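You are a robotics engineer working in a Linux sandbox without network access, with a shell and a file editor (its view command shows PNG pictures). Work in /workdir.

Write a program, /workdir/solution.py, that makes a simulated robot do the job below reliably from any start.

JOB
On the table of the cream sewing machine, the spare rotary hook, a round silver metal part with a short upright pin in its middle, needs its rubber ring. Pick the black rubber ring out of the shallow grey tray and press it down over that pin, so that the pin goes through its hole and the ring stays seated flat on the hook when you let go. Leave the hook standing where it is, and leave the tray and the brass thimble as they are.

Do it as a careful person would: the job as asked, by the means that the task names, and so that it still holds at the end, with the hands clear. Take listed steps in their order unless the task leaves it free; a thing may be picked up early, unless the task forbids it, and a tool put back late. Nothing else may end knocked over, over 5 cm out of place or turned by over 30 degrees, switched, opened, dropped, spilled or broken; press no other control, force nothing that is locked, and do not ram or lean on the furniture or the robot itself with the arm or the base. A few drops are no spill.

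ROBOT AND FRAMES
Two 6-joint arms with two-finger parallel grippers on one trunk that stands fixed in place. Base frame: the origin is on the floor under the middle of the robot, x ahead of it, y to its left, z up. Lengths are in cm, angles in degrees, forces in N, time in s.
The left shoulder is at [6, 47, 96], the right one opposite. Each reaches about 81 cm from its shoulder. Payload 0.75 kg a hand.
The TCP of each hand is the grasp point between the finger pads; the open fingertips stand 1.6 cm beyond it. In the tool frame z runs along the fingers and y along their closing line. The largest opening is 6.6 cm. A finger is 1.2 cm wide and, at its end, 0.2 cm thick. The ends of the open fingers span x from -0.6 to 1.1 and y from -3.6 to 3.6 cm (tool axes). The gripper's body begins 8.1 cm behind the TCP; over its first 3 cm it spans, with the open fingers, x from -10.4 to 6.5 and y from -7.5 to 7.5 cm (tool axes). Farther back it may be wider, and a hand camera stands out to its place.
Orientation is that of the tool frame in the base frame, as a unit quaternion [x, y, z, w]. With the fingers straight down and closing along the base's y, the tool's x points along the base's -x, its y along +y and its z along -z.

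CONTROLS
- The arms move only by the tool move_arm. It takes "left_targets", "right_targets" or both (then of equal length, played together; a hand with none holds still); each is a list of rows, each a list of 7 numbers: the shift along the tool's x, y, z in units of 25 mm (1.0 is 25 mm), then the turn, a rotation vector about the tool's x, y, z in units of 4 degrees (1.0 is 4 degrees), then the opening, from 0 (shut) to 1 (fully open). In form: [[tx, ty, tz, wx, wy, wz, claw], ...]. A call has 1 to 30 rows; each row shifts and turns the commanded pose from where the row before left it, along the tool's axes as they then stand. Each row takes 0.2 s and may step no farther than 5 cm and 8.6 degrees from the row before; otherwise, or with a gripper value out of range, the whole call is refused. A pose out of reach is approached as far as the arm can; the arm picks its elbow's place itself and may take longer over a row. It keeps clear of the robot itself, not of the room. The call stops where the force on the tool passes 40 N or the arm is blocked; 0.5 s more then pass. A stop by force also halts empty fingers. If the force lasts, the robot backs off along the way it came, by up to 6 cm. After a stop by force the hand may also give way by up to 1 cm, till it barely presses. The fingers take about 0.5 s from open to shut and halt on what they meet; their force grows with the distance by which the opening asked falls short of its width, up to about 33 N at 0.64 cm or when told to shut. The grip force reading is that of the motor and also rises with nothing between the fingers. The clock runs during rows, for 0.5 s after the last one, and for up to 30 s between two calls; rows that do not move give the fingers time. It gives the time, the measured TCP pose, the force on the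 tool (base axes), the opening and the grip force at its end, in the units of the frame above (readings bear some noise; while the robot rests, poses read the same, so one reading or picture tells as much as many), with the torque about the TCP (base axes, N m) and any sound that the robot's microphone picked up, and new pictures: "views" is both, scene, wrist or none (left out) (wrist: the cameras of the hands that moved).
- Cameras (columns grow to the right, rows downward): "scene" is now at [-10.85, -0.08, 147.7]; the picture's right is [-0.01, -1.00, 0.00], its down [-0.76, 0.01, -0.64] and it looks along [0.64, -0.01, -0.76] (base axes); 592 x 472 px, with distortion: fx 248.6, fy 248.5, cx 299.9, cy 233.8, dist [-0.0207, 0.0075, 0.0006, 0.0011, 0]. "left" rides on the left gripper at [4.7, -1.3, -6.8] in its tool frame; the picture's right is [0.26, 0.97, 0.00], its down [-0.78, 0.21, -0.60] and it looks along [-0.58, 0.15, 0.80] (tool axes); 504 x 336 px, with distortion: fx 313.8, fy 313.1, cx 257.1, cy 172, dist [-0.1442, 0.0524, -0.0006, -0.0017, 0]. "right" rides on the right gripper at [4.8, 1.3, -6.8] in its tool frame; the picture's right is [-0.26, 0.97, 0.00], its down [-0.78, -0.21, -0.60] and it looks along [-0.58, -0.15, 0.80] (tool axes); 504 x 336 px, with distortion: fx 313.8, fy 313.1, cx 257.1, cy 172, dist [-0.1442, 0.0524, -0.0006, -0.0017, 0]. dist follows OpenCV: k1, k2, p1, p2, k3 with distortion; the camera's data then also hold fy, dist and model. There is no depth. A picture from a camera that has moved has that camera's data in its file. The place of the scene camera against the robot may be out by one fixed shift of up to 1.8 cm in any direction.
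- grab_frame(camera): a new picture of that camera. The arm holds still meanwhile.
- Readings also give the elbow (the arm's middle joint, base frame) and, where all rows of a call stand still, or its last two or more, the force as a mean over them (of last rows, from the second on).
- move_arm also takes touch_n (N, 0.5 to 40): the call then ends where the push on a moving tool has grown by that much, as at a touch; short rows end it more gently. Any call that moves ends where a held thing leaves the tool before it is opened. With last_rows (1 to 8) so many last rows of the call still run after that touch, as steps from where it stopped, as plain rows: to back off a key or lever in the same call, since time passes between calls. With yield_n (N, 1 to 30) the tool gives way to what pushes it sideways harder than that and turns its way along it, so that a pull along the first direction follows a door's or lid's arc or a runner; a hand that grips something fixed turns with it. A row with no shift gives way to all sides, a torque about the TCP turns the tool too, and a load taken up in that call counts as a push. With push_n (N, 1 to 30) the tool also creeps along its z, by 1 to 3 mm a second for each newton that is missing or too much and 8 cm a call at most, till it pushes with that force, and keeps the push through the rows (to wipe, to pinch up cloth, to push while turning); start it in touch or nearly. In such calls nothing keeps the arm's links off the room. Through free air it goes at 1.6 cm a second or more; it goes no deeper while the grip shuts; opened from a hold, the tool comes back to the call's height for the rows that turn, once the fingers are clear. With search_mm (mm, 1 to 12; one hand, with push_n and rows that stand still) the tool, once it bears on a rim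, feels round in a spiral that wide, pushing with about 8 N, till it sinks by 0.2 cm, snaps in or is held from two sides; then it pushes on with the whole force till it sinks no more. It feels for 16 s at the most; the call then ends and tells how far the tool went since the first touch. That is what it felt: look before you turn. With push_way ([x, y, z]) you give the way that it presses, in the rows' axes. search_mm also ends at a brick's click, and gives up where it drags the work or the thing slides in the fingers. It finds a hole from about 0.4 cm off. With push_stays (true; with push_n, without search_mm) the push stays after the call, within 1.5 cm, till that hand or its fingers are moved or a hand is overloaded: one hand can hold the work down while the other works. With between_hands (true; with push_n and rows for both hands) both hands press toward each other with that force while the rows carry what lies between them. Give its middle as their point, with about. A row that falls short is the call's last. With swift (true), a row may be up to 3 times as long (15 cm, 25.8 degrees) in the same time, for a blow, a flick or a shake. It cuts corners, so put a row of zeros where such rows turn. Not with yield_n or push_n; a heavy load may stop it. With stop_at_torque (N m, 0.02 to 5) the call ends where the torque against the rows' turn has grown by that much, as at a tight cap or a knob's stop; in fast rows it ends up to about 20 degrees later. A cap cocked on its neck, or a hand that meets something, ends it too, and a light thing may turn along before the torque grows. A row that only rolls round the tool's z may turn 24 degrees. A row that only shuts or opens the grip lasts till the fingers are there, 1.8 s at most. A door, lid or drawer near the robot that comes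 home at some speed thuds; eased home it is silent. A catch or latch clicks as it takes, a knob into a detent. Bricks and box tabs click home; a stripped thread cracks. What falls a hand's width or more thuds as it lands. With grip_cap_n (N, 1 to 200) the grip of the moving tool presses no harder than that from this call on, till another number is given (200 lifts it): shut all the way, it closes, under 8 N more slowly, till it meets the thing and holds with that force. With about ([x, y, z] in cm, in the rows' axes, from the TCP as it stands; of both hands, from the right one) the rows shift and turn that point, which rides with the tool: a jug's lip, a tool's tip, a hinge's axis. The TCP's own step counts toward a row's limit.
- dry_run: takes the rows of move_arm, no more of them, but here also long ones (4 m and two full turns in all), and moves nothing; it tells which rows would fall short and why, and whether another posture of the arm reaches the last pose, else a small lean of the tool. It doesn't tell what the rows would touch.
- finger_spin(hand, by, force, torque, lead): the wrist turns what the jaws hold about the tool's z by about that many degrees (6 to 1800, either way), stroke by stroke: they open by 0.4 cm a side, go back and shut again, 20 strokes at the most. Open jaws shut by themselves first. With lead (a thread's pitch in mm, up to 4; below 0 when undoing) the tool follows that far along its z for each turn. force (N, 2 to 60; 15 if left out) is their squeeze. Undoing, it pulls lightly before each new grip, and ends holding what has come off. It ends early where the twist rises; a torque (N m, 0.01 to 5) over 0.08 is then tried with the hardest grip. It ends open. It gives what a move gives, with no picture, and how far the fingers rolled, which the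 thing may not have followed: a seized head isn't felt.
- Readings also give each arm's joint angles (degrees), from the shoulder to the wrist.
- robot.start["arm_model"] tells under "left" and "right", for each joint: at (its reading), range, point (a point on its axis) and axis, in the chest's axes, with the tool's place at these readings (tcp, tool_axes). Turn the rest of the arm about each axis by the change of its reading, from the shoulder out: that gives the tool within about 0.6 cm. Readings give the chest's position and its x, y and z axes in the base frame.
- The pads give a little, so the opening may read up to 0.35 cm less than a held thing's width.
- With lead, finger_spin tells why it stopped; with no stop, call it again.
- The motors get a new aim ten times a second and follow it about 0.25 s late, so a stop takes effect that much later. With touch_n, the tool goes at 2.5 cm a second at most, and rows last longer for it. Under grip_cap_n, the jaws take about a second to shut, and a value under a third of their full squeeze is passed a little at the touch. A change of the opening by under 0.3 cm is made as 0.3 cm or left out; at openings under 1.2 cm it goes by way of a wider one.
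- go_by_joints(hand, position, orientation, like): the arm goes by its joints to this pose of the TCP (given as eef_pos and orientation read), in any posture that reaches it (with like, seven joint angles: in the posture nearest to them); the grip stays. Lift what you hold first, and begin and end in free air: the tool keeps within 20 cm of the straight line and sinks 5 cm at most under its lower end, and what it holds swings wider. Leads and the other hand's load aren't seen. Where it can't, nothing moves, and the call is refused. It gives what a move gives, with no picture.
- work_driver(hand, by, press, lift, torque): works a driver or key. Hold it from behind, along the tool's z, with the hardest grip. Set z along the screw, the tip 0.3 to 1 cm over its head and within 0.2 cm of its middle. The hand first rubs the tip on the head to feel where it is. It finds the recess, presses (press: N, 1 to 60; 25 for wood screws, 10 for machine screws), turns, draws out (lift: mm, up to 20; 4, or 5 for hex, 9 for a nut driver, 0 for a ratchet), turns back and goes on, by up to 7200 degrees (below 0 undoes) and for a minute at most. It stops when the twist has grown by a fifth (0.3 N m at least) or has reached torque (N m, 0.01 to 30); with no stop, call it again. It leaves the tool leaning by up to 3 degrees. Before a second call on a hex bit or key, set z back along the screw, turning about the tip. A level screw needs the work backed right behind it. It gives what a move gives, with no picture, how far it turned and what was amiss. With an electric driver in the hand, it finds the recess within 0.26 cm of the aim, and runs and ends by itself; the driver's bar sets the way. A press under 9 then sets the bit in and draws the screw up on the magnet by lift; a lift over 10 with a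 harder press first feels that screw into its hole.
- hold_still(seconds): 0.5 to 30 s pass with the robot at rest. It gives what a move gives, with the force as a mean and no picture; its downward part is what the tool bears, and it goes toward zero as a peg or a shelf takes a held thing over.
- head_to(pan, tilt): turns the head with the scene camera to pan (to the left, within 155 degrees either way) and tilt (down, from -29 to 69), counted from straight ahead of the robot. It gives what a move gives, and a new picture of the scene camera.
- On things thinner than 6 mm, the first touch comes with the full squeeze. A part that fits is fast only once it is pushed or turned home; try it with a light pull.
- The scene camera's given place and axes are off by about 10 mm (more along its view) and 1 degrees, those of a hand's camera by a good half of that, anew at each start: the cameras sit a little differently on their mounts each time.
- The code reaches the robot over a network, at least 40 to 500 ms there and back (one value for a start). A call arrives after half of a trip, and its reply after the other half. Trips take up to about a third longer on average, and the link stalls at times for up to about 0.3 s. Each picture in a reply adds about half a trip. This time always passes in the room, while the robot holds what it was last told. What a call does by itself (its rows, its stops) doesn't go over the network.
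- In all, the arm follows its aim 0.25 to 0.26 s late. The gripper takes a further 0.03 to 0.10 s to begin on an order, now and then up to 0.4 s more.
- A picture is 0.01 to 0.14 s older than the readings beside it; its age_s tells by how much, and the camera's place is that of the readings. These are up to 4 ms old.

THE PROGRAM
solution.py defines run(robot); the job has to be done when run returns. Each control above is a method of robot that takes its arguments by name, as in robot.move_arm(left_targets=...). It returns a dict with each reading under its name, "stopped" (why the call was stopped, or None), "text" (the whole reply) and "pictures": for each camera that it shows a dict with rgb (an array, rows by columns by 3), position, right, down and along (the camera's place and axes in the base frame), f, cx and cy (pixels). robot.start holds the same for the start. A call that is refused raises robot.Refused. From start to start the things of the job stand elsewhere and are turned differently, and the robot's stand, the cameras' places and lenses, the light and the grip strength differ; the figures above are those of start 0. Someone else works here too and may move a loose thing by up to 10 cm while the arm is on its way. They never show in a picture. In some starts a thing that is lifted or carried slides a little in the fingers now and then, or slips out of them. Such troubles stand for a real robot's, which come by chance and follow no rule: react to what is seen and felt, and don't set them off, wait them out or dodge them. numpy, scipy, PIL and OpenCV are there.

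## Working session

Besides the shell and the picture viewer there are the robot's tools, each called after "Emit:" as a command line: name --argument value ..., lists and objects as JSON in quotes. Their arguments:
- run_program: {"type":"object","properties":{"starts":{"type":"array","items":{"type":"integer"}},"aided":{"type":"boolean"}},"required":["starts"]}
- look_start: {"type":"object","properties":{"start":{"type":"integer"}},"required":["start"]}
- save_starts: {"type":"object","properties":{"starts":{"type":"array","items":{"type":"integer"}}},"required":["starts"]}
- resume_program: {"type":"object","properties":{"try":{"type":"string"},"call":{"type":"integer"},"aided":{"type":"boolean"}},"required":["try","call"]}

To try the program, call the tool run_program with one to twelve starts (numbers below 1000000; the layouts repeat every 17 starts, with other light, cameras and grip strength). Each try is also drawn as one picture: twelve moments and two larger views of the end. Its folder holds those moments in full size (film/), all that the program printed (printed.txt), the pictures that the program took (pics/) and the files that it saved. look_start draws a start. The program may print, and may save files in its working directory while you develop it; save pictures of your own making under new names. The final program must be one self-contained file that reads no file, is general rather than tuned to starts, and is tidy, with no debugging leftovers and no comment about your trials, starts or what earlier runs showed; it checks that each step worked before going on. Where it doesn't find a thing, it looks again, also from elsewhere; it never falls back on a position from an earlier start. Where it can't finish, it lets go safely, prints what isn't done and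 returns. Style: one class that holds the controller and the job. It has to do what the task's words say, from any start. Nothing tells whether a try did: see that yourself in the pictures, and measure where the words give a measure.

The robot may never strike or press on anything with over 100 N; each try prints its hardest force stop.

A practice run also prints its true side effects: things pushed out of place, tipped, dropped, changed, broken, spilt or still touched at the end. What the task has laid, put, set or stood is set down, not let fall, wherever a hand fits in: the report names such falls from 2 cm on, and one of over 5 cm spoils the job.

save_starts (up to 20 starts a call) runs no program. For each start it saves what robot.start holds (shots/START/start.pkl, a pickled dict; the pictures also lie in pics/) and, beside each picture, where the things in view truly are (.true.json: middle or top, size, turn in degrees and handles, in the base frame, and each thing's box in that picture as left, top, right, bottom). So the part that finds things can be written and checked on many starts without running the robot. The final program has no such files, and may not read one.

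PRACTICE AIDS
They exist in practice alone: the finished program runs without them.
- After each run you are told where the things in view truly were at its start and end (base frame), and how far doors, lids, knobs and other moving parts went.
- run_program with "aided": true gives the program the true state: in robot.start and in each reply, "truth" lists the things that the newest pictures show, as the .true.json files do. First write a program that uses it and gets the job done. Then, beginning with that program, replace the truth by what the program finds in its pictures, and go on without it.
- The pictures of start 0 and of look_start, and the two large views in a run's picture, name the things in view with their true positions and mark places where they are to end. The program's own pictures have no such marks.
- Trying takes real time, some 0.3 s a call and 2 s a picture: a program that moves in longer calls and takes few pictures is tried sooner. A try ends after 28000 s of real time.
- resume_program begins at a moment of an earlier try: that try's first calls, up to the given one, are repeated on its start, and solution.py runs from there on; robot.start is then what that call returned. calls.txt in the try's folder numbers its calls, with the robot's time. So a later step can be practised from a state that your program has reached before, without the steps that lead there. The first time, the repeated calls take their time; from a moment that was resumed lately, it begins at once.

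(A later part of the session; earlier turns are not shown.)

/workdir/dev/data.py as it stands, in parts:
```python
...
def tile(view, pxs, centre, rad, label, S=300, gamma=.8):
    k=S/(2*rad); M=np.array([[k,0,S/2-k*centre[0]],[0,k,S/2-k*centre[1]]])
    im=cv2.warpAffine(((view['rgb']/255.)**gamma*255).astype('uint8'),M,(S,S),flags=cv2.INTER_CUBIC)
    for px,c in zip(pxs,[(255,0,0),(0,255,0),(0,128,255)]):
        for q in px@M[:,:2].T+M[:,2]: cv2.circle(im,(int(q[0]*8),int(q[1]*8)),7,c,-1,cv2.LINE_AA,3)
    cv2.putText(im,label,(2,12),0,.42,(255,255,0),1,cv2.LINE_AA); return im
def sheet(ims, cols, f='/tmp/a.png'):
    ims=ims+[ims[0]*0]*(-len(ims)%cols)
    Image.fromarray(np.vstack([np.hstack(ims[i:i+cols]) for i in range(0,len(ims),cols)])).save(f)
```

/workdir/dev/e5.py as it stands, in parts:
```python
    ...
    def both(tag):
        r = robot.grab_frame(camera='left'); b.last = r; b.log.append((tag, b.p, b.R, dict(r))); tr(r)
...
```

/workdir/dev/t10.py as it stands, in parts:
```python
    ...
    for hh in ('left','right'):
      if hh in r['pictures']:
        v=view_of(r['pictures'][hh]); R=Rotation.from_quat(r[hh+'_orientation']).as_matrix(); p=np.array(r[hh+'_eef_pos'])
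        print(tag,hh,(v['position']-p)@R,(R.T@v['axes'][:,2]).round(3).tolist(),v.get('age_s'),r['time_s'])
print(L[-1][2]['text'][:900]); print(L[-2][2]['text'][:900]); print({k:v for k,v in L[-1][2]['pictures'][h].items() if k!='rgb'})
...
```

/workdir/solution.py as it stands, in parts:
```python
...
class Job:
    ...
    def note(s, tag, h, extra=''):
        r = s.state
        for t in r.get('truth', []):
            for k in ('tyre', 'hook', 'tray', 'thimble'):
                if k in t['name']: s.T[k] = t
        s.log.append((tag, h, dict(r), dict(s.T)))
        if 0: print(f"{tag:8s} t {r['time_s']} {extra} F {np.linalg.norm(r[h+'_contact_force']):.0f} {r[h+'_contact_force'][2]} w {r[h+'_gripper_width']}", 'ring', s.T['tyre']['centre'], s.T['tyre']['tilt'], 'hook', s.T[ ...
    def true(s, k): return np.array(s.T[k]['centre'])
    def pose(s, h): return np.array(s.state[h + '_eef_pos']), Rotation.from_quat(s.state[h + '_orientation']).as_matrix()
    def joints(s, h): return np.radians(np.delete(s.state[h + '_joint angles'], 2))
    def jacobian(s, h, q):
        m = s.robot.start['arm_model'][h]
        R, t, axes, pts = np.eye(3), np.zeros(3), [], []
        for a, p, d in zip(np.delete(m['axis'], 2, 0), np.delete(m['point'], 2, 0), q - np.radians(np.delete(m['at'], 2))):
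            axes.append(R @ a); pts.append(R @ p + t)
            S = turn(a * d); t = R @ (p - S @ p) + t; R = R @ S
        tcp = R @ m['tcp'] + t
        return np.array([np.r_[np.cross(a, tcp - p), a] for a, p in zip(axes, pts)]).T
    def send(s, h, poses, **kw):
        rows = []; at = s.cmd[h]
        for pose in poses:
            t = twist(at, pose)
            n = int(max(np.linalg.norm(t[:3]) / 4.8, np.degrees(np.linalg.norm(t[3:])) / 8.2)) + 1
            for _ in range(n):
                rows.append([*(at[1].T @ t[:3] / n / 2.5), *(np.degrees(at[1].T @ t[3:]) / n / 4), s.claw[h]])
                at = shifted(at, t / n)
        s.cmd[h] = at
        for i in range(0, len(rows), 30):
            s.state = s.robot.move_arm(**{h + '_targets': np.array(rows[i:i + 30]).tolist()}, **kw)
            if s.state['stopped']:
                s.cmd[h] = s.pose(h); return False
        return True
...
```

```bash
cd /workdir/dev && cat > core.py <<'E'
"""Takes the rubber ring out of the tray and presses it down over the pin of the rotary hook.

The hand cameras measure ring, hook and fingertips by fitting edge models of them to the
pictures, so every fine move is made relative to the fingertips as they are seen.
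Lengths are in cm; a pose is a pair of position and axes.
"""
import itertools

import cv2
import numpy as np
from scipy.spatial.transform import Rotation

UP = np.array([0.0, 0.0, 1.0])
LEVEL = np.eye(3)

SIDE = {"left": 1, "right": -1}
SHOULDER = {hand: np.array([6.0, 47.0 * side, 0.0]) for hand, side in SIDE.items()}
WRIST_REACH = 55.5
HAND_LENGTH = 21.6
MAX_LEAN = np.radians(32)
SIGHT_ANGLE = np.radians(29)  # between the fingers and the camera's line to their tips
FINGERTIPS = np.array([0.5, 0.0, 1.6])
FULL_OPENING = 6.6
NARROW_OPENING = 4.4
GRIP_FORCE = 14
JOINT_PLAY = np.radians([[-0.2, -2.2, -0.5, -0.3, -0.25, -0.25], [0.2, 0.4, 0.5, 0.3, 0.25, 0.25]])

# Where a hand waits or surveys the table from: inward turn about the shoulder, radius, height.
PARKED = (34, 27, 98)
STATIONS = [(hand, station) for station in ((42, 34, 96), (60, 34, 96), (24, 32, 98), (50, 25, 94))
            for hand in SIDE]

# Profiles of the two round parts, as (radius, height, weight of that edge in a fit).
# The ring's origin is its centre, the hook's the middle of the face that the pin stands on.
PROFILE = {
    "ring": np.array([(1.37, -0.3, 0), (1.5, 0, 1), (1.37, 0.3, 1), (1.06, 0.3, 1), (0.93, 0, 1),
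                      (1.06, -0.3, 0)]),
    "hook": np.array([(0, -1.6, 0), (1.6, -1.6, 0), (1.7, -0.48, 0.5), (1.47, 0, 1), (0.65, 0, 1),
                      (0.65, 1.01, 0.5), (0.55, 1.2, 1), (0, 1.2, 0)]),
}
RING_WIDTH = 3.0
RING_HALF_HEIGHT = 0.3
PIN_HEIGHT = 1.2
ROUGH_HEIGHT = {"ring": 73.6, "hook": 74.6}  # only sets the size at which a search begins
LEAD_SCORE = 0.62
SEEN_SCORE = 0.42


# Geometry

def unit(vector):
    return vector / np.linalg.norm(vector, axis=-1, keepdims=True)


def turn(rotvec):
    return Rotation.from_rotvec(rotvec).as_matrix()


def twist(start, end):
    """Shift and rotation vector from one pose to another."""
    return np.r_[end[0] - start[0], Rotation.from_matrix(end[1] @ start[1].T).as_rotvec()]


def moved(pose, change):
    return pose[0] + change[:3], turn(change[3:]) @ pose[1]


def attitude(heading, lean):
    """Tool axes with a level closing line and the fingers pointing down, leaning ahead."""
    return turn(UP * heading) @ np.diag([-1.0, 1.0, -1.0]) @ turn([0, -lean, 0])


def ahead(heading):
    return np.array([np.cos(heading), np.sin(heading), 0.0])


def apart(a, b):
    """Horizontal distance."""
    return np.linalg.norm((a - b)[:2])


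def tilt(axes):
    return np.degrees(np.arccos(np.clip(axes[2, 2], -1, 1)))


# Pictures

def make_view(picture, position, axes):
    """A picture with its camera pose and, per pixel, how far the camera can see."""
    grey = np.sqrt(picture["rgb"].astype(np.float32).mean(2) + 8)
    return dict(picture, position=position, axes=axes, grey=grey, slopes={},
                free=np.full_like(grey, 1e3))


def project(view, points):
    local = (points - view["position"]) @ view["axes"]
    depth = np.maximum(local[..., 2], 1.0)
    x, y = local[..., 0] / depth, local[..., 1] / depth
    k1, k2, p1, p2, k3 = view["dist"]
    r2 = np.minimum(x * x + y * y, 4.0)
    gain = 1 + r2 * (k1 + r2 * (k2 + r2 * k3))
    u = x * gain + 2 * p1 * x * y + p2 * (r2 + 2 * x * x)
    v = y * gain + 2 * p2 * x * y + p1 * (r2 + 2 * y * y)
    return np.stack([view["f"] * u + view["cx"], view["fy"] * v + view["cy"]], -1)


def sight(view, pixel):
    matrix = np.array([[view["f"], 0, view["cx"]], [0, view["fy"], view["cy"]], [0, 0, 1]])
    plain = cv2.undistortPoints(np.array([[pixel]], float), matrix, np.array(view["dist"], float))
    return view["axes"] @ unit(np.append(plain, 1))


def sample(field, pixels, how=cv2.INTER_LINEAR):
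    return cv2.remap(field, np.float32(pixels).reshape(-1, pixels.shape[-2], 2), None, how)


def slopes(view, blur):
    """Brightness gradients in units of the picture's grain, with soft shadows damped."""
    if blur not in view["slopes"]:
        grey = cv2.GaussianBlur(view["grey"], (0, 0), blur)
        slope = np.dstack([cv2.Sobel(grey, -1, 1, 0), cv2.Sobel(grey, -1, 0, 1)]) / 8
        slope -= 0.8 * cv2.GaussianBlur(slope, (0, 0), 3 * blur)
        view["slopes"][blur] = slope / (np.median(np.linalg.norm(slope, axis=2)) + 0.01 / blur)
    return view["slopes"][blur]


# Edge models: rows of point, tangent, way to the lighter side (zero: either side) and weight

def finger_corners(side, opening, back):
    """The four corners of a finger's cross-section so far back from its tip."""
    at_tip = np.array([(-0.49, 0, 0), (0.49, 0, 0), (0.49, 0.19, 0), (-0.49, 0.19, 0)])
    taper = np.array([(-0.353, 0.097, -1), (0.3, 0.097, -1), (0.205, 0.432, -1), (-0.2, 0.432, -1)])
    return (at_tip + back * taper + [0, opening / 2, 0]) * [1, side, 1]


def finger_edges(opening):
    rows = []
    for side in (-1, 1):
        tip, shaft = finger_corners(side, opening, 0), finger_corners(side, opening, 2)
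        for start, end, lighter in ((tip[0], shaft[0], (-1, -side, 0)),
                                    (tip[0], tip[1], (0, -side, 1)),
                                    (tip[2], shaft[2], (1, side, 0))):
            rows += [np.r_[point, unit(end - start), lighter, 1]
                     for point in np.linspace(start, end, 16)[1:-1]]
    return np.array(rows)


def in_solid(profile, points):
    radius, height = np.hypot(points[..., 0], points[..., 1]), points[..., 2]
    inside = np.zeros(radius.shape, bool)
    for (r0, z0), (r1, z1) in zip(profile, np.roll(profile, -1, 0)):
        if z0 != z1:
            wall = r0 + (height - z0) * (r1 - r0) / (z1 - z0)
            inside ^= ((z0 > height) != (z1 > height)) & (radius < wall)
    return inside


def part_edges(part, eye, density=32):
    """The edges of a part that show from the eye, all in the part's own frame."""
    profile = PROFILE[part][:, :2]
    walls = np.roll(profile, -1, 0) - profile
    bearing, span = np.arctan2(eye[1], eye[0]), np.hypot(*eye[:2])
    rows = []
    for k, (radius, height, weight) in enumerate(PROFILE[part]):
        if not weight:
            continue
        angles = bearing + np.linspace(0, 2 * np.pi, int(density * max(radius, 1)), endpoint=False)
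        outward = np.c_[np.cos(angles), np.sin(angles), 0 * angles]
        points = radius * outward + height * UP
        normals = np.array([unit(dz * outward - dr * UP) for dr, dz in walls[[k - 1, k]]])
        facing = ((eye - points) * normals).sum(2) > 0
        weights, lighter = weight * facing.any(0), 0 * points
        if part == "ring":
            # Darker than what lies behind it, lightest on top; its underside is lost in shadow.
            contour, crest = facing[0] != facing[1], unit(normals.sum(0))
            lighter = np.where(contour[:, None], crest, outward * (profile[:, 0].mean() - radius))
            lit = contour & (((eye - points) * crest).sum(1) < 0.6 * span)
            weights = weights * (np.where(contour, 1, 0.7) if height > 0 else lit)
        rows.append(np.c_[points, np.cross(UP, outward), lighter, weights][weights > 0])
        if walls[k, 0] == 0:
            for side in (-1, 1):
                foot = radius * ahead(bearing + side * np.arccos(min(1, radius / span))) + height * UP
                rows += [np.r_[foot + share * walls[k, 1] * UP, UP, 0, 0, 0, weight]
                         for share in np.linspace(0.1, 0.9, density // 4)]
    edges = np.vstack(rows)
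    rays = edges[:, None, :3] + unit(eye - edges[:, None, :3]) * np.linspace(0.03, 3, 40)[:, None]
    return edges[~in_solid(profile, rays).any(1)]


def outline(view, edges, pose):
    """Pixels of the edges, and their normals, polarities and weights."""
    points, tangents, lighter = (edges[:, i:i + 3] @ pose[1].T for i in (0, 3, 6))
    pixels = project(view, pose[0] + points)
    normals = unit((project(view, pose[0] + points + 0.01 * tangents) - pixels)[:, ::-1] * [1, -1])
    signs = np.sign(((project(view, pose[0] + points + 0.01 * lighter) - pixels) * normals).sum(1))
    return [np.float32(values) for values in (pixels, normals, signs, edges[:, 9])]


def hide_behind_fingers(view, tips, opening):
    for side in (-1, 1):
        corners = np.vstack([finger_corners(side, opening, back) for back in (0, 2, 4, 6.5)])
        hull = cv2.convexHull(np.int32(project(view, tips[0] + corners @ tips[1].T)))
        cv2.fillConvexPoly(view["free"], hull, 0)
        cv2.polylines(view["free"], [hull], True, 0, 5)


def hide_behind_ring(view, ring):
    cover = view["free"].copy()
    for angle in np.linspace(0, 2 * np.pi, 60):
        point = ring[0] + ring[1] @ ahead(angle) * PROFILE["ring"][:, 0].mean()
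        distance = np.linalg.norm(point - view["position"])
        radius = int(RING_HALF_HEIGHT * view["f"] / distance) + 4
        cv2.circle(cover, np.int32(project(view, point)).tolist(), radius, distance, -1)
    view["free"] = np.minimum(view["free"], cover)


# Fitting

def across_and_along(slope, normals, signs):
    across = slope[..., 0] * normals[:, 0] + slope[..., 1] * normals[:, 1]
    along = slope[..., 0] * normals[:, 1] - slope[..., 1] * normals[:, 0]
    return np.where(signs == 0, np.abs(across), across * signs), np.abs(along)


def agreement(slope, normals, signs):
    """Near 1 on an edge that runs as the model's does, near 0 on average elsewhere."""
    across, along = across_and_along(slope, normals, signs)
    return (np.maximum(across, 0) ** 2 - along ** 2) / (across ** 2 + along ** 2 + 2)


def strength(slope, normals, signs):
    across, along = across_and_along(slope, normals, signs)
    return np.log1p(np.maximum(across - along, 0))


def fit(view, model, pose, stages):
    """Refines a model's pose; a stage is blur and spreads in pixels and degrees. Gives score, pose."""
    random = np.random.default_rng(0)
    for blur, spread, degrees in stages:
        slope, ray = slopes(view, blur), pose[0] - view["position"]
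        edges = model(-ray @ pose[1])
        pixels, normals, signs, weights = outline(view, edges, pose)
        distances = np.linalg.norm(ray + edges[:, :3] @ pose[1].T, axis=1)
        shown = weights * (sample(view["free"], pixels, cv2.INTER_NEAREST)[0] > distances)
        sideways = np.cross(ray, view["axes"][:, 1]) / view["f"]
        moves = np.zeros((5, 6))
        moves[:3, :3] = sideways, np.cross(unit(ray), sideways), ray / np.linalg.norm(pixels.std(0))
        moves[3:, 3:] = pose[1].T[:2] * np.radians(degrees)
        moves[:3] *= [[spread], [spread], [min(spread, 0.08 * np.linalg.norm(pixels.std(0)))]]
        flow = np.array([outline(view, edges, moved(pose, m / 20))[0] - pixels for m in moves]) * 20
        best = np.zeros((1, 5), np.float32)
        for k in range(7):
            trials = np.repeat(best, 600 // len(best) if k else 3000, 0)
            trials = np.vstack([best, trials + random.standard_normal(trials.shape, np.float32) / 2 ** k])
            merit = strength(sample(slope, pixels + np.tensordot(trials, flow, 1)), normals, signs) @ shown
            best = trials[np.argsort(-merit, kind="stable")[:20 - 3 * k]]
        pose = moved(pose, best[0] @ moves)
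    score = agreement(sample(slope, outline(view, edges, pose)[0]), normals, signs)[0] @ shown
    return score / max(shown.sum(), weights.sum() / 2), pose


def scan(view, part, height, tile=42):
    """The places at about that height where the picture looks most like the part standing level."""
    rows, columns = view["grey"].shape
    hits = []
    for middle in itertools.product(range(tile // 2, columns, tile), range(tile // 2, rows, tile)):
        ray = sight(view, middle)
        distance = (height - view["position"][2]) / min(ray[2], -1e-3)
        if ray[2] > -0.3 or not 5 < distance < 60:
            continue
        stride = 1 if distance > 24 else 2
        centres = np.float32(list(itertools.product(range(-tile // 2, tile // 2, stride), repeat=2))) + middle
        pose = view["position"] + ray * distance, LEVEL
        pixels, normals, signs, weights = outline(view, part_edges(part, -ray * distance, 14), pose)
        options = []
        for scale in (0.86, 0.93, 1, 1.07, 1.15):
            trials = np.float32(centres)[:, None] + np.float32((pixels - middle) * scale)
            scores = agreement(sample(slopes(view, 0.8 * stride), trials), normals, signs) @ weights
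            place = view["position"] + sight(view, centres[scores.argmax()]) * distance / scale
            options.append((scores.max() / weights.sum(), place))
        hits.append(max(options, key=lambda hit: hit[0]))
    return [place for _, place in sorted(hits, key=lambda hit: -hit[0])[:6]]


def sightings(view, part, expected=None):
    """Scores and poses of what may be the part, best first."""
    height = ROUGH_HEIGHT[part] if expected is None else expected[0][2]
    fine = [(0.8, 2, 4), (0.8, 0.4, 1)]
    seeds = [((place, LEVEL), fine) for place in scan(view, part, height)]
    if expected is not None:
        seeds += [(expected, fine), (expected, [(2.4, 8, 12 if part == "ring" else 2)] + fine)]
    found = [fit(view, lambda eye: part_edges(part, eye), pose, stages) for pose, stages in seeds]
    return sorted(((score, pose) for score, pose in found if plausible(view, part, pose, height)),
                  key=lambda sighting: -sighting[0])


def plausible(view, part, pose, height):
    """Rules out what is too large or small for the part, a leaning hook and anything of brass."""
    distance = np.linalg.norm(pose[0] - view["position"])
    pixels = project(view, pose[0] + np.array(list(itertools.product((-0.6, 0, 0.6), repeat=3))))
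    red, _, blue = sample(view["rgb"], pixels)[0].T + 10.0
    return (abs(pose[0][2] - height) < 1 + 0.12 * distance and np.median(red / blue) < 1.6
            and tilt(pose[1]) < (50 if part == "ring" else 14))


class RingFitter:
    """Controls both arms and does the job."""

    def __init__(self, robot):
        self.robot = robot
        self.state = robot.start
        self.command = {hand: self.tcp(hand) for hand in SIDE}
        self.opening = {hand: FULL_OPENING for hand in SIDE}
        self.play = {hand: JOINT_PLAY.copy() for hand in SIDE}
        self.skew = {hand: (0, LEVEL) for hand in SIDE}  # true against read tool axes, with a count
        self.mount = {hand: self.given_mount(hand) for hand in SIDE}
        self.seen = {}
        self.false_leads = {"ring": [], "hook": []}
        self.hand, self.lean = None, 0.0
        self.held = None  # the ring's pose between the fingertips
        self.taken_at = None
        self.missed_grips = 0

    # Readings

    def tcp(self, hand):
        return (np.array(self.state[hand + "_eef_pos"], float),
                Rotation.from_quat(self.state[hand + "_orientation"]).as_matrix())

    def tips(self, hand):
        position, axes = self.tcp(hand)
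        return position + axes @ FINGERTIPS, axes @ self.skew[hand][1]

    def width(self, hand):
        return self.state[hand + "_gripper_width"]

    def joints(self, hand):
        return np.radians(np.delete(self.state[hand + "_joint angles"], 2))

    def jacobian(self, hand, joints):
        model = self.robot.start["arm_model"][hand]
        axes, points, start = (np.delete(model[key], 2, 0) for key in ("axis", "point", "at"))
        rotation, shift, hinges = np.eye(3), np.zeros(3), []
        for axis, point, angle in zip(axes, points, joints - np.radians(start)):
            hinges.append((rotation @ axis, rotation @ point + shift))
            swing = turn(axis * angle)
            rotation, shift = rotation @ swing, rotation @ (point - swing @ point) + shift
        tcp = rotation @ model["tcp"] + shift
        return np.array([np.r_[np.cross(axis, tcp - point), axis] for axis, point in hinges]).T

    # Motion

    def send(self, hand, poses, **options):
        """Commands TCP poses one after the other. Tells whether the robot ran them to the end."""
        rows, at = [], self.command[hand]
        for pose in poses:
            way = twist(at, pose)
            count = int(max(np.linalg.norm(way[:3]) / 4.8, np.degrees(np.linalg.norm(way[3:])) / 8.2)) + 1
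            for step in [way / count] * count:
                rows.append([*(step[:3] @ at[1] / 2.5), *(np.degrees(step[3:] @ at[1]) / 4),
                             self.opening[hand] / FULL_OPENING])
                at = moved(at, step)
        for first in range(0, len(rows), 30):
            targets = {hand + "_targets": np.array(rows[first:first + 30]).tolist()}
            self.state = self.robot.move_arm(**targets, **options)
            if self.state["stopped"]:
                self.command[hand] = self.tcp(hand)
                return False
        self.command[hand] = at
        return True

    def lag(self, hand):
        """How far each joint trails its command."""
        way, joints = twist(self.tcp(hand), self.command[hand]), self.joints(hand)
        rough = np.linalg.solve(self.jacobian(hand, joints), way)
        return np.linalg.solve(self.jacobian(hand, joints + rough / 2), way)

    def move(self, hand, position, axes, step=2.5, within=0.5, tries=3, may_touch=False):
        """Takes the fingertips straight to a pose, leading each joint by the play of its friction."""
        axes = axes @ self.skew[hand][1].T
        goal = position - axes @ FINGERTIPS, axes
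        low, high = self.play[hand]
        for _ in range(tries):
            here, joints, lag = self.tcp(hand), self.joints(hand), self.lag(hand)
            way = twist(here, goal)
            count = int(max(np.linalg.norm(way[:3]) / step, np.degrees(np.linalg.norm(way[3:])) / 6)) + 1
            poses = []
            for k in range(1, count + 1):
                change = np.linalg.solve(self.jacobian(hand, joints), way / count)
                joints, lag = joints + change, np.clip(lag + 30 * change, low, high)
                poses.append(moved(moved(here, way * k / count), self.jacobian(hand, joints + lag / 2) @ lag))
            if self.send(hand, poses + poses[-1:] * 2) and not may_touch:
                found = np.clip(self.lag(hand), *(3 * JOINT_PLAY))
                np.copyto(low, np.minimum(found, 0), where=lag <= low)
                np.copyto(high, np.maximum(found, 0), where=lag >= high)
            if np.linalg.norm(self.tips(hand)[0] - position) < within:
                return True
        return False

    def set_jaws(self, opening):
        self.opening[self.hand] = opening
        self.send(self.hand, [self.command[self.hand]] * 4, grip_cap_n=GRIP_FORCE)

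    def rise(self, hand, height):
        position, axes = self.tips(hand)
        if position[2] < height - 0.3:
            self.move(hand, np.r_[position[:2], height], axes, step=1.2, within=0.4)

    def go_to_station(self, hand, station):
        degrees, radius, height = station
        heading = -SIDE[hand] * np.radians(degrees)
        self.rise(hand, ROUGH_HEIGHT["hook"] + 6)
        self.opening[hand] = FULL_OPENING
        position = SHOULDER[hand] + radius * ahead(heading) + height * UP
        self.move(hand, position, attitude(heading, np.radians(-5)), step=4, within=2)

    def heading(self, point):
        way = point - SHOULDER[self.hand]
        return np.arctan2(way[1], way[0])

    def hover(self, point, height, swivel=0.0, **options):
        """Puts the fingertips so high over a point, drawn back enough to keep it in view."""
        heading = self.heading(point) + swivel
        position = point + height * (UP - np.tan(self.lean + np.radians(10)) * ahead(heading))
        return self.move(self.hand, position, attitude(heading, self.lean), **options)

    # Seeing

    def given_mount(self, hand):
        """Score and pose of the hand's camera, relative to the fingertips, before any is measured."""
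        picture, (position, axes) = self.robot.start["pictures"][hand], self.tips(hand)
        camera_axes = np.array([picture["right"], picture["down"], picture["along"]]).T
        return 0.0, (picture["position"] - position) @ axes, axes.T @ camera_axes

    def look(self, hand):
        """Takes a picture. The clearest sight of the fingertips so far tells where the camera sits."""
        self.state = self.robot.grab_frame(camera=hand)
        picture, opening = self.state["pictures"][hand], self.width(hand)
        known, eye, camera_axes = self.mount[hand]
        if opening > FULL_OPENING - 0.2:
            score, (offset, _) = fit(make_view(picture, eye, camera_axes), lambda _: finger_edges(opening),
                                     (np.zeros(3), LEVEL), [(4, 18, 0), (2.4, 4, 0), (1.6, 1, 0)])
            if score > max(known, SEEN_SCORE):
                eye = eye - offset
                self.mount[hand] = score, eye, camera_axes
        position, axes = self.tips(hand)
        view = make_view(picture, position + axes @ eye, axes @ camera_axes)
        hide_behind_fingers(view, (position, axes), opening)
        return view

    def measure(self, *parts):
        """Measures parts in one new picture; forgets the first that does not show."""
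        view = self.look(self.hand)
        for part in parts:
            found = sightings(view, part, self.seen.pop(part))
            if not found or found[0][0] < SEEN_SCORE:
                return False
            self.seen[part] = found[0][1]
            if part == "ring":
                hide_behind_ring(view, self.seen[part])
        if len(parts) == 1:
            self.level_by(parts[0])
        return True

    def level_by(self, part):
        """A part that lies flat shows how far the hand truly tilts against its reading."""
        count, skew = self.skew[self.hand]
        (place, part_axes), (position, axes) = self.seen[part], self.tips(self.hand)
        if tilt(part_axes) < (6 if count else 14):
            fix = turn(np.cross(part_axes[:, 2], UP) / min(count + 1, 3))
            self.skew[self.hand] = count + 1, skew @ axes.T @ fix @ axes
            self.seen[part] = position + fix @ (place - position), fix @ part_axes

    def survey(self):
        """Looks over the table, from more stations if need be, for a lead on each missing part."""
        leads = {part: (0.0, None) for part in PROFILE if part not in self.seen}
        if leads and self.hand:
            self.go_to_station(self.hand, PARKED)
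            self.hand = None
        for hand, station in STATIONS:
            if all(score > LEAD_SCORE for score, _ in leads.values()):
                break
            self.go_to_station(hand, station)
            view = self.look(hand)
            for part in leads:
                for score, (place, _) in sightings(view, part):
                    ray = place - view["position"]
                    place = place + ray * (ROUGH_HEIGHT[part] - place[2]) / ray[2]
                    score -= 0.15 * sum(apart(place, other) < 4 for other in self.false_leads[part])
                    if score > leads[part][0] and min(self.lean_for(h, [place]) for h in SIDE) < MAX_LEAN:
                        leads[part] = score, place
        self.seen.update({part: (place, LEVEL) for part, (score, place) in leads.items() if score > 0.3})
        return len(self.seen) == len(PROFILE)

    def inspect(self, part):
        """Confirms and measures a part from close by."""
        lead = self.seen[part][0]
        self.rise(self.hand, lead[2] + 5)
        self.opening[self.hand] = FULL_OPENING
        for height in (8, 4.5):
            self.hover(self.seen[part][0], height)
            if not self.measure(part):
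                self.false_leads[part].append(lead)
                return False
        return True

    # The job

    @staticmethod
    def lean_for(hand, places):
        """How far the fingers must lean ahead to reach all the places without stretching the arm."""
        farthest = max(apart(place, SHOULDER[hand]) for place in places)
        return np.arcsin(np.clip((farthest - WRIST_REACH) / HAND_LENGTH, -1, 1))

    def choose_hand(self):
        leans = {hand: self.lean_for(hand, [place for place, _ in self.seen.values()]) for hand in SIDE}
        hand, other = sorted(SIDE, key=leans.get)
        if self.hand is None or leans[self.hand] > MAX_LEAN:
            self.go_to_station(other, PARKED)
            self.hand = hand
        self.lean = np.clip(leans[self.hand], 0, MAX_LEAN)

    def holding(self):
        return self.held is not None and abs(self.width(self.hand) - RING_WIDTH) < 0.45

    def grip(self):
        """Comes down round the ring, looking on the way, and closes on its outside."""
        swivel = 0.0
        for height, step, within in ((2.2, 1.2, 0.3), (1.0, 0.5, 0.15), (0.0, 0.3, 0.15)):
            centre = self.seen["ring"][0]
            # A leaning fingertip stands on its rear corner, so the ring has to sit nearer to that.
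            spot = (centre + (0.49 * np.sin(self.lean) - RING_HALF_HEIGHT) * UP
                    + 0.6 * np.sin(self.lean) * ahead(self.heading(centre) + swivel))
            self.opening[self.hand] = NARROW_OPENING
            self.hover(spot, height, swivel, step=step, within=within, tries=3 if height else 1, may_touch=not height)
            if not self.measure("ring"):
                return False
        self.set_jaws(0)
        self.taken_at = self.tips(self.hand)
        self.note_hold()
        return self.holding()

    def note_hold(self):
        (position, axes), ring = self.tips(self.hand), self.seen["ring"]
        self.held = (ring[0] - position) @ axes, axes.T @ ring[1]

    def carry(self, height, beyond=0.0, **options):
        """Takes the held ring's centre to a height over the hook's face and measures both."""
        face = self.seen["hook"][0]
        heading = self.heading(face)
        axes = attitude(heading, self.lean)
        self.move(self.hand, face + height * UP + beyond * ahead(heading) - axes @ self.held[0], axes, **options)
        position, axes = self.tips(self.hand)
        self.seen["ring"] = position + axes @ self.held[0], axes @ self.held[1]
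        if not (self.holding() and self.measure("ring", "hook") and self.holding()):
            return False
        self.note_hold()
        return True

    def off_pin(self):
        return apart(self.seen["ring"][0], self.seen["hook"][0])

    def gap(self):
        """How far the ring still is above its seat."""
        return self.seen["ring"][0][2] - self.seen["hook"][0][2] - RING_HALF_HEIGHT

    def thread(self):
        """Carries the ring low over the table, centres it above the pin and lowers it to its seat."""
        clear = PIN_HEIGHT + RING_HALF_HEIGHT
        self.rise(self.hand, self.seen["hook"][0][2] + clear + 0.8)
        angle = self.lean + SIGHT_ANGLE
        if not self.carry(clear + 1.1, (2.3 - (clear + 1.1) * np.sin(angle)) / np.cos(angle), step=1.5):
            return False
        for _ in range(5):
            if not self.carry(clear + 0.4, step=0.5, within=0.12):
                return False
            if self.off_pin() < 0.17:
                break
        return self.carry(RING_HALF_HEIGHT, step=0.3, tries=1, may_touch=True) and self.gap() < 0.6

    def press(self):
        """Presses straight down by commanding the soft arm below the seat, then eases off."""
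        position, axes = self.command[self.hand]
        depths = (0.25, 0.5, 0.75, 0.75, 0.75, 0.3, -0.2)
        self.send(self.hand, [(position - depth * UP, axes) for depth in depths])

    def let_go(self):
        self.set_jaws(NARROW_OPENING)
        self.held = None
        self.rise(self.hand, self.tips(self.hand)[0][2] + 2.5)

    def put_back(self):
        """Sets a ring that is still held down where it was taken, and opens the hand."""
        if self.holding():
            position, axes = self.taken_at
            self.rise(self.hand, position[2] + 3.4)
            self.move(self.hand, position + 3.4 * UP, axes, step=1.5)
            self.move(self.hand, position, axes, step=0.5, tries=1, may_touch=True)
            self.seen["ring"] = position + axes @ self.held[0], LEVEL
        if self.held is not None:
            self.let_go()

    def seated(self):
        self.hover(self.seen["hook"][0], 3.2, step=1)
        return (self.measure("ring", "hook") and self.off_pin() < 0.6 and abs(self.gap()) < 0.4
                and tilt(self.seen["ring"][1]) < 8)

    def attempt(self):
        """Goes through the job once. Gives None when it is done, else what went wrong."""
        if not self.survey():
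            return "the " + " and the ".join(p for p in PROFILE if p not in self.seen) + " could not be found"
        self.choose_hand()
        for part in ("hook", "ring"):
            if not self.inspect(part):
                return f"the {part} could not be made out from close by"
            self.choose_hand()
        if not self.grip():
            return "the ring could not be gripped"
        if not self.thread():
            return "the ring could not be brought over the pin"
        self.press()
        self.let_go()
        return None if self.seated() else "the ring is not seen to lie flat on the hook"

    def run(self, attempts=8):
        for _ in range(attempts):
            trouble = self.attempt()
            self.put_back()
            if trouble is None:
                break
        if self.hand:
            self.go_to_station(self.hand, PARKED)
        print(f"Not done: {trouble}." if trouble else "Done: the ring is seated on the hook.")


def run(robot):
    RingFitter(robot).run()
E
cat > wrap.py <<'E'


# ---- development logging ----
import pickle, sys, time
np.set_printoptions(precision=2, suppress=True, linewidth=220)
_sightings = sightings
LOG = []; LINES = []
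def say(*a): LINES.append(' '.join(str(x) for x in a))
def sightings(view, part, expected=None):
    f = _sightings(view, part, expected)
    LOG[-1]['fits'].append((part, expected, f))
    if f:
        other = [s for s, p in f if np.linalg.norm(project(view, p[0]) - project(view, f[0][1][0])) > 12]
        say(f'     {part} {f[0][0]:.2f} (other {max(other + [0]):.2f})', f[0][1][0], np.degrees(f[0][1][1][:2, 2]).round(1))
    else: say('    ', part, 'none')
    return f
class Logged(RingFitter):
    T = {}; moves = []; brief = []
    def truth(s):
        for t in s.state.get('truth', []):
            for k in ('tyre', 'hook', 'tray', 'thimble'):
                if k in t['name']: s.T[k] = t
        return f"| ring {s.T['tyre']['centre']} {s.T['tyre']['tilt']} hook {s.T['hook']['centre'][:2]}" if 'tyre' in s.T and 'hook' in s.T else ''
    def send(s, hand, poses, **o):
        q0 = s.joints(hand)
        ok = super().send(hand, poses, **o)
        fr = sys._getframe(1); names = []
        goal = fr.f_locals.get('position') if fr.f_code.co_name == 'move' else None
        s.moves.append((hand, q0, s.joints(hand), s.lag(hand), fr.f_locals.get('lag'), fr.f_locals.get('may_touch', True), ok, s.state[hand + '_contact_force'], s.tcp(hand)))
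        while fr.f_code.co_name not in ('attempt', 'run'): names.append(fr.f_code.co_name); fr = fr.f_back
        F = np.array(s.state[hand + '_contact_force'])
        say(s.state['time_s'], hand[0], '.'.join(n for n in names[::-1] if n != 'move'), s.tips(hand)[0], '' if goal is None else f'err {s.tips(hand)[0] - goal}', 'lag', np.degrees(s.lag(hand)).round(1), f'F {np.linalg.norm(F):.0f} {F[2]:.0f} w {s.width(hand)}', s.state['stopped'] or '', s.state.get('sound', ''))
        if s.state['stopped']: s.brief.append('STOP:' + str(s.state['stopped'])[:25])
        return ok
    def look(s, hand):
        v = super().look(hand)
        say('   look', hand, f'mount {s.mount[hand][0]:.2f}', s.mount[hand][1], s.truth())
        LOG.append(dict(view={k: x for k, x in v.items() if k not in ('grey', 'slopes', 'free')}, tips=s.tips(hand), width=s.width(hand), fits=[], T=dict(s.T), t=s.state['time_s'], tag=sys._getframe(2).f_code.co_name))
        return v
    def measure(s, *parts):
        ok = super().measure(*parts)
        LOG[-1]['tag'] = sys._getframe(1).f_code.co_name
        if not ok: s.brief.append('LOST:' + LOG[-1]['tag'] + ':' + LOG[-1]['fits'][-1][0])
        if ok and len(parts) == 2:
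            say('     ring-hook', s.seen['ring'][0] - s.seen['hook'][0], 'true', np.array(s.T['tyre']['centre']) - s.T['hook']['centre'] - .2 * UP if s.T else '')
        if ok and 'ring' in parts:
            p, R = s.tips(s.hand); say('     in hand', (s.seen['ring'][0] - p) @ R, 'corner above floor %.2f' % ((p + R[:, 0] * .49)[2] - s.seen['ring'][0][2] + .3))
        return ok
    def attempt(s):
        r = super().attempt(); say('ATTEMPT', r, s.hand, np.degrees(s.lean)); s.brief.append(f'[{r}]'); return r
def run(robot):
    j = Logged(robot)
    try: j.run(4)
    finally:
        pickle.dump((LOG, j.moves), open('log.pkl', 'wb')); open('trace.txt', 'w').write('\n'.join(LINES) + '\n')
        print(j.hand, round(np.degrees(j.lean)), *j.brief)
E
cat > build.sh <<'E'
#!/bin/sh
cd /workdir/dev; if [ "$1" = final ]; then cp core.py ../solution.py; else cat core.py wrap.py $@ > ../solution.py; fi; python -m py_compile ../solution.py; rm -rf ../__pycache__
E
chmod +x build.sh; ./build.sh
cat > show.py <<'E'
import sys, pickle; from core import *; from data import tile, sheet
# show.py cols crop|full tags runs...
cols=int(sys.argv[1]); mode=sys.argv[2]; tags=sys.argv[3].split(','); ims=[]
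for d in sys.argv[4:]:
    d,*rng=d.split(':')
    L=pickle.load(open('/workdir/runs/'+d+'/log.pkl','rb'))[0]
    for i,l in enumerate(L):
        if rng and not int(rng[0])<=i<int(rng[1]): continue
        if tags!=['all'] and l['tag'] not in tags: continue
        v=l['view']; pxs=[]; lab=f"{d[9:]}:{i} {l['tag']}"
        for part,exp,f in l['fits']:
            if f: p=f[0][1]; pxs.append(outline(v,part_edges(part,(v['position']-p[0])@p[1],20),p)[0]); lab+=f' {part[0]}{f[0][0]:.2f}'
        if mode=='crop' and pxs:
            a=np.vstack(pxs); ims.append(tile(v,pxs,(a.max(0)+a.min(0))/2,np.ptp(a,axis=0).max()*.7,lab,gamma=.7))
        elif mode=='full':
            pxs.append(outline(v,finger_edges(l['width']),l['tips'])[0][::2])
            im=tile(v,pxs,(252,252),252,lab,S=504,gamma=.7)[:336]; ims.append(im)
sheet(ims,cols)
E
```

```text
(no output)
```

Emit:
run_program --starts '[0,1,13]' --aided true

```text
start 0: the program crashed; ended at 3 s after 2 calls; force stops 0; side effects: none; picture: runs/010_start0/film.png
truly, at the start (base frame, cm): new winder tyre middle [49.0, -7.7, 73.7], turned -90.0 degrees; new rotary hook middle [30.6, -14.9, 74.4], turned -157.0 degrees; new thimble middle [42.0, -23.7, 74.0], turned -90.0 degrees; coverstitch machine foot lifter middle [64.9, -1.3, 92.2], turned to 70.0 degrees (shut 0.0, open 70.0); label tray middle [49.0, -7.7, 73.5], turned 0.0 degrees; coverstitch machine needle bar middle [67.0, -10.0, 88.6], slid to 0.0 (shut 0.0, open 2.4); coverstitch machine presser foot middle [67.0, -8.5, 86.3], slid to 1.2 (shut 0.0, open 1.2); coverstitch machine feed dog middle [67.0, -9.9, 81.6], slid to 0.0 (shut -0.6, open 0.6); coverstitch machine first tension knob middle [76.0, -14.1, 100.5],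 turned to 90.0 degrees (shut 0.0, open 180.0)
truly, at the end (base frame, cm): new winder tyre middle [49.0, -7.7, 73.7], turned -90.0 degrees; new rotary hook middle [30.6, -14.9, 74.4], turned -157.0 degrees; new thimble middle [42.0, -23.7, 74.0], turned -90.0 degrees; label tray middle [49.0, -7.7, 73.5], turned 0.0 degrees; coverstitch machine presser foot middle [67.0, -8.5, 86.3], slid to 1.2 (shut 0.0, open 1.2); coverstitch machine foot lifter middle [64.9, -1.3, 92.2], turned to 70.0 degrees (shut 0.0, open 70.0); coverstitch machine first tension knob middle [76.0, -14.1, 100.5], turned to 90.0 degrees (shut 0.0, open 180.0)
truly, parts that move: coverstitch machine foot lifter turns from 0 (shut) to 70 (open) degrees: 70 at the start, 70 to 70 on the way, 70 at the end; coverstitch machine needle bar slides from 0 (shut) to 24 (open) mm: 0 at the start, 0 to 0 on the way, 0 at the end; coverstitch machine presser foot slides from 0 (shut) to 12 (open) mm: 12 at the start, 12 to 12 on the way, 12 at the end; coverstitch machine feed dog slides from -6 (shut) to 6 (open) mm: 0 at the start, 0 to 0 on the way, 0 at the end; coverstitch machine first tension knob turns from 0 (shut) to 180 (open) degrees: 90 at the start, 90 to 90 on the way, 90 at the end
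None 0
Traceback (most recent call last):
  File "solution.py", line 690, in run
    try: j.run(4)
         ~~~~~^^^
  File "solution.py", line 627, in run
    trouble = self.attempt()
  File "solution.py", line 687, in attempt
    r = super().attempt(); say('ATTEMPT', r, s.hand, np.degrees(s.lean)); s.brief.append(f'[{r}]'); return r
  File "solution.py", line 610, in attempt
    if not self.survey():
           ~~~~~~~~~~~^^
  File "solution.py", line 484, in survey
    view = self.look(hand)
  File "solution.py", line 673, in look
    v = super().look(hand)
  File "solution.py", line 438, in look
    picture, opening = self.state["pictures"][hand], self.width(hand)
                                                     ~~~~~~~~~~^^^^^^
  File "solution.py", line 335, in width
    return self.state[hand + "_gripper_width"]
           ~~~~~~~~~~^^^^^^^^^^^^^^^^^^^^^^^^^
KeyError: 'left_gripper_width'

start 1: the program crashed; ended at 3 s after 2 calls; force stops 0; side effects: none; picture: runs/010_start1/film.png
truly, at the start (base frame, cm): new winder tyre middle [39.0, 5.0, 73.7], turned -90.0 degrees; new rotary hook middle [28.5, 17.0, 74.4], turned 95.0 degrees; new thimble middle [32.0, -11.0, 74.0], turned -90.0 degrees; label tray middle [39.0, 5.0, 73.5], turned 0.0 degrees; coverstitch machine foot lifter middle [59.9, 3.7, 92.2], turned to 70.0 degrees (shut 0.0, open 70.0); coverstitch machine needle bar middle [62.0, -5.0, 88.6], slid to 0.0 (shut 0.0, open 2.4); coverstitch machine presser foot middle [62.0, -3.5, 86.3], slid to 1.2 (shut 0.0, open 1.2)
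truly, at the end (base frame, cm): new winder tyre middle [39.0, 5.0, 73.7], turned -90.0 degrees; new rotary hook middle [28.5, 17.0, 74.4], turned 95.0 degrees; new thimble middle [32.0, -11.0, 74.0], turned -90.0 degrees; label tray middle [39.0, 5.0, 73.5], turned 0.0 degrees; coverstitch machine foot lifter middle [59.9, 3.7, 92.2], turned to 70.0 degrees (shut 0.0, open 70.0); coverstitch machine needle bar middle [62.0, -5.0, 88.6], slid to 0.0 (shut 0.0, open 2.4); coverstitch machine presser foot middle [62.0, -3.5, 86.3], slid to 1.2 (shut 0.0, open 1.2)
truly, parts that move: coverstitch machine foot lifter turns from 0 (shut) to 70 (open) degrees: 70 at the start, 70 to 70 on the way, 70 at the end; coverstitch machine needle bar slides from 0 (shut) to 24 (open) mm: 0 at the start, 0 to 0 on the way, 0 at the end; coverstitch machine presser foot slides from 0 (shut) to 12 (open) mm: 12 at the start, 12 to 12 on the way, 12 at the end
None 0
Traceback (most recent call last):
  File "solution.py", line 690, in run
    try: j.run(4)
         ~~~~~^^^
  File "solution.py", line 627, in run
    trouble = self.attempt()
  File "solution.py", line 687, in attempt
    r = super().attempt(); say('ATTEMPT', r, s.hand, np.degrees(s.lean)); s.brief.append(f'[{r}]'); return r
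  File "solution.py", line 610, in attempt
    if not self.survey():
           ~~~~~~~~~~~^^
  File "solution.py", line 484, in survey
    view = self.look(hand)
  File "solution.py", line 673, in look
    v = super().look(hand)
  File "solution.py", line 438, in look
    picture, opening = self.state["pictures"][hand], self.width(hand)
                                                     ~~~~~~~~~~^^^^^^
  File "solution.py", line 335, in width
    return self.state[hand + "_gripper_width"]
           ~~~~~~~~~~^^^^^^^^^^^^^^^^^^^^^^^^^
KeyError: 'left_gripper_width'

start 13: the program crashed; ended at 3 s after 2 calls; force stops 0; side effects: none; picture: runs/010_start13/film.png
truly, at the start (base frame, cm): new winder tyre middle [54.0, 2.2, 73.7], turned -90.0 degrees; new rotary hook middle [36.0, -7.4, 74.4], turned -24.0 degrees; new thimble middle [47.0, -13.8, 74.0], turned -90.0 degrees; label tray middle [54.0, 2.2, 73.5], turned 0.0 degrees; coverstitch machine foot lifter middle [69.9, -6.3, 92.2], turned to 70.0 degrees (shut 0.0, open 70.0); coverstitch machine needle bar middle [72.0, -15.0, 88.6], slid to 0.0 (shut 0.0, open 2.4); coverstitch machine presser foot middle [72.0, -13.5, 86.3], slid to 1.2 (shut 0.0, open 1.2); coverstitch machine first tension knob middle [81.0, -19.1, 100.5], turned to 90.0 degrees (shut 0.0, open 180.0)
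truly, at the end (base frame, cm): new winder tyre middle [54.0, 2.2, 73.7], turned -90.0 degrees; new rotary hook middle [36.0, -7.4, 74.4], turned -24.0 degrees; new thimble middle [47.0, -13.8, 74.0], turned -90.0 degrees; coverstitch machine foot lifter middle [69.9, -6.3, 92.2], turned to 70.0 degrees (shut 0.0, open 70.0); coverstitch machine needle bar middle [72.0, -15.0, 88.6], slid to 0.0 (shut 0.0, open 2.4); label tray middle [54.0, 2.2, 73.5], turned 0.0 degrees; coverstitch machine presser foot middle [72.0, -13.5, 86.3], slid to 1.2 (shut 0.0, open 1.2); coverstitch machine first tension knob middle [81.0, -19.1, 100.5], turned to 90.0 degrees (shut 0.0, open 180.0)
truly, parts that move: coverstitch machine foot lifter turns from 0 (shut) to 70 (open) degrees: 70 at the start, 70 to 70 on the way, 70 at the end; coverstitch machine needle bar slides from 0 (shut) to 24 (open) mm: 0 at the start, 0 to 0 on the way, 0 at the end; coverstitch machine presser foot slides from 0 (shut) to 12 (open) mm: 12 at the start, 12 to 12 on the way, 12 at the end; coverstitch machine first tension knob turns from 0 (shut) to 180 (open) degrees: 90 at the start, 90 to 90 on the way, 90 at the end
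None 0
Traceback (most recent call last):
  File "solution.py", line 690, in run
    try: j.run(4)
         ~~~~~^^^
  File "solution.py", line 627, in run
    trouble = self.attempt()
  File "solution.py", line 687, in attempt
    r = super().attempt(); say('ATTEMPT', r, s.hand, np.degrees(s.lean)); s.brief.append(f'[{r}]'); return r
  File "solution.py", line 610, in attempt
    if not self.survey():
           ~~~~~~~~~~~^^
  File "solution.py", line 484, in survey
    view = self.look(hand)
  File "solution.py", line 673, in look
    v = super().look(hand)
  File "solution.py", line 438, in look
    picture, opening = self.state["pictures"][hand], self.width(hand)
                                                     ~~~~~~~~~~^^^^^^
  File "solution.py", line 335, in width
    return self.state[hand + "_gripper_width"]
           ~~~~~~~~~~^^^^^^^^^^^^^^^^^^^^^^^^^
KeyError: 'left_gripper_width'
```

```bash
cd /workdir/dev && python - <<'E'
s=open('core.py').read()
s=s.replace('''        self.state = self.robot.grab_frame(camera=hand)
        picture, opening = self.state["pictures"][hand], self.width(hand)
''','''        picture, opening = self.robot.grab_frame(camera=hand)["pictures"][hand], self.width(hand)
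''')
open('core.py','w').write(s)
E
./build.sh
```

```text
(no output)
```

Emit:
run_program --starts '[1]' --aided true

```text
start 1: the program ran to its end; ended at 115 s after 79 calls; force stops 0; side effects: none; picture: runs/011_start1/film.png
truly, at the start (base frame, cm): new winder tyre middle [39.0, 5.0, 73.7], turned -90.0 degrees; new rotary hook middle [28.5, 17.0, 74.4], turned 95.0 degrees; new thimble middle [32.0, -11.0, 74.0], turned -90.0 degrees; label tray middle [39.0, 5.0, 73.5], turned 0.0 degrees; coverstitch machine foot lifter middle [59.9, 3.7, 92.2], turned to 70.0 degrees (shut 0.0, open 70.0); coverstitch machine needle bar middle [62.0, -5.0, 88.6], slid to 0.0 (shut 0.0, open 2.4); coverstitch machine presser foot middle [62.0, -3.5, 86.3], slid to 1.2 (shut 0.0, open 1.2)
truly, at the end (base frame, cm): new winder tyre middle [28.5, 17.2, 74.9], turned -112.0 degrees; new rotary hook middle [28.5, 17.1, 74.4], turned 96.0 degrees; new thimble middle [32.0, -11.0, 74.0], turned -90.0 degrees; label tray middle [39.0, 5.0, 73.5], turned 0.0 degrees; coverstitch machine foot lifter middle [59.9, 3.7, 92.2], turned to 70.0 degrees (shut 0.0, open 70.0); coverstitch machine needle bar middle [62.0, -5.0, 88.6], slid to 0.0 (shut 0.0, open 2.4)
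truly, parts that move: coverstitch machine foot lifter turns from 0 (shut) to 70 (open) degrees: 70 at the start, 70 to 70 on the way, 70 at the end; coverstitch machine needle bar slides from 0 (shut) to 24 (open) mm: 0 at the start, 0 to 0 on the way, 0 at the end; coverstitch machine presser foot slides from 0 (shut) to 12 (open) mm: 12 at the start, 12 to 12 on the way, 12 at the end; coverstitch machine looper cover turns from 0 (shut) to 85 (open) degrees: 0 at the start, 0 to 0 on the way, 0 at the end
Done: the ring is seated on the hook.
left 0 [the ring is not seen to lie flat on the hook] [None]
```

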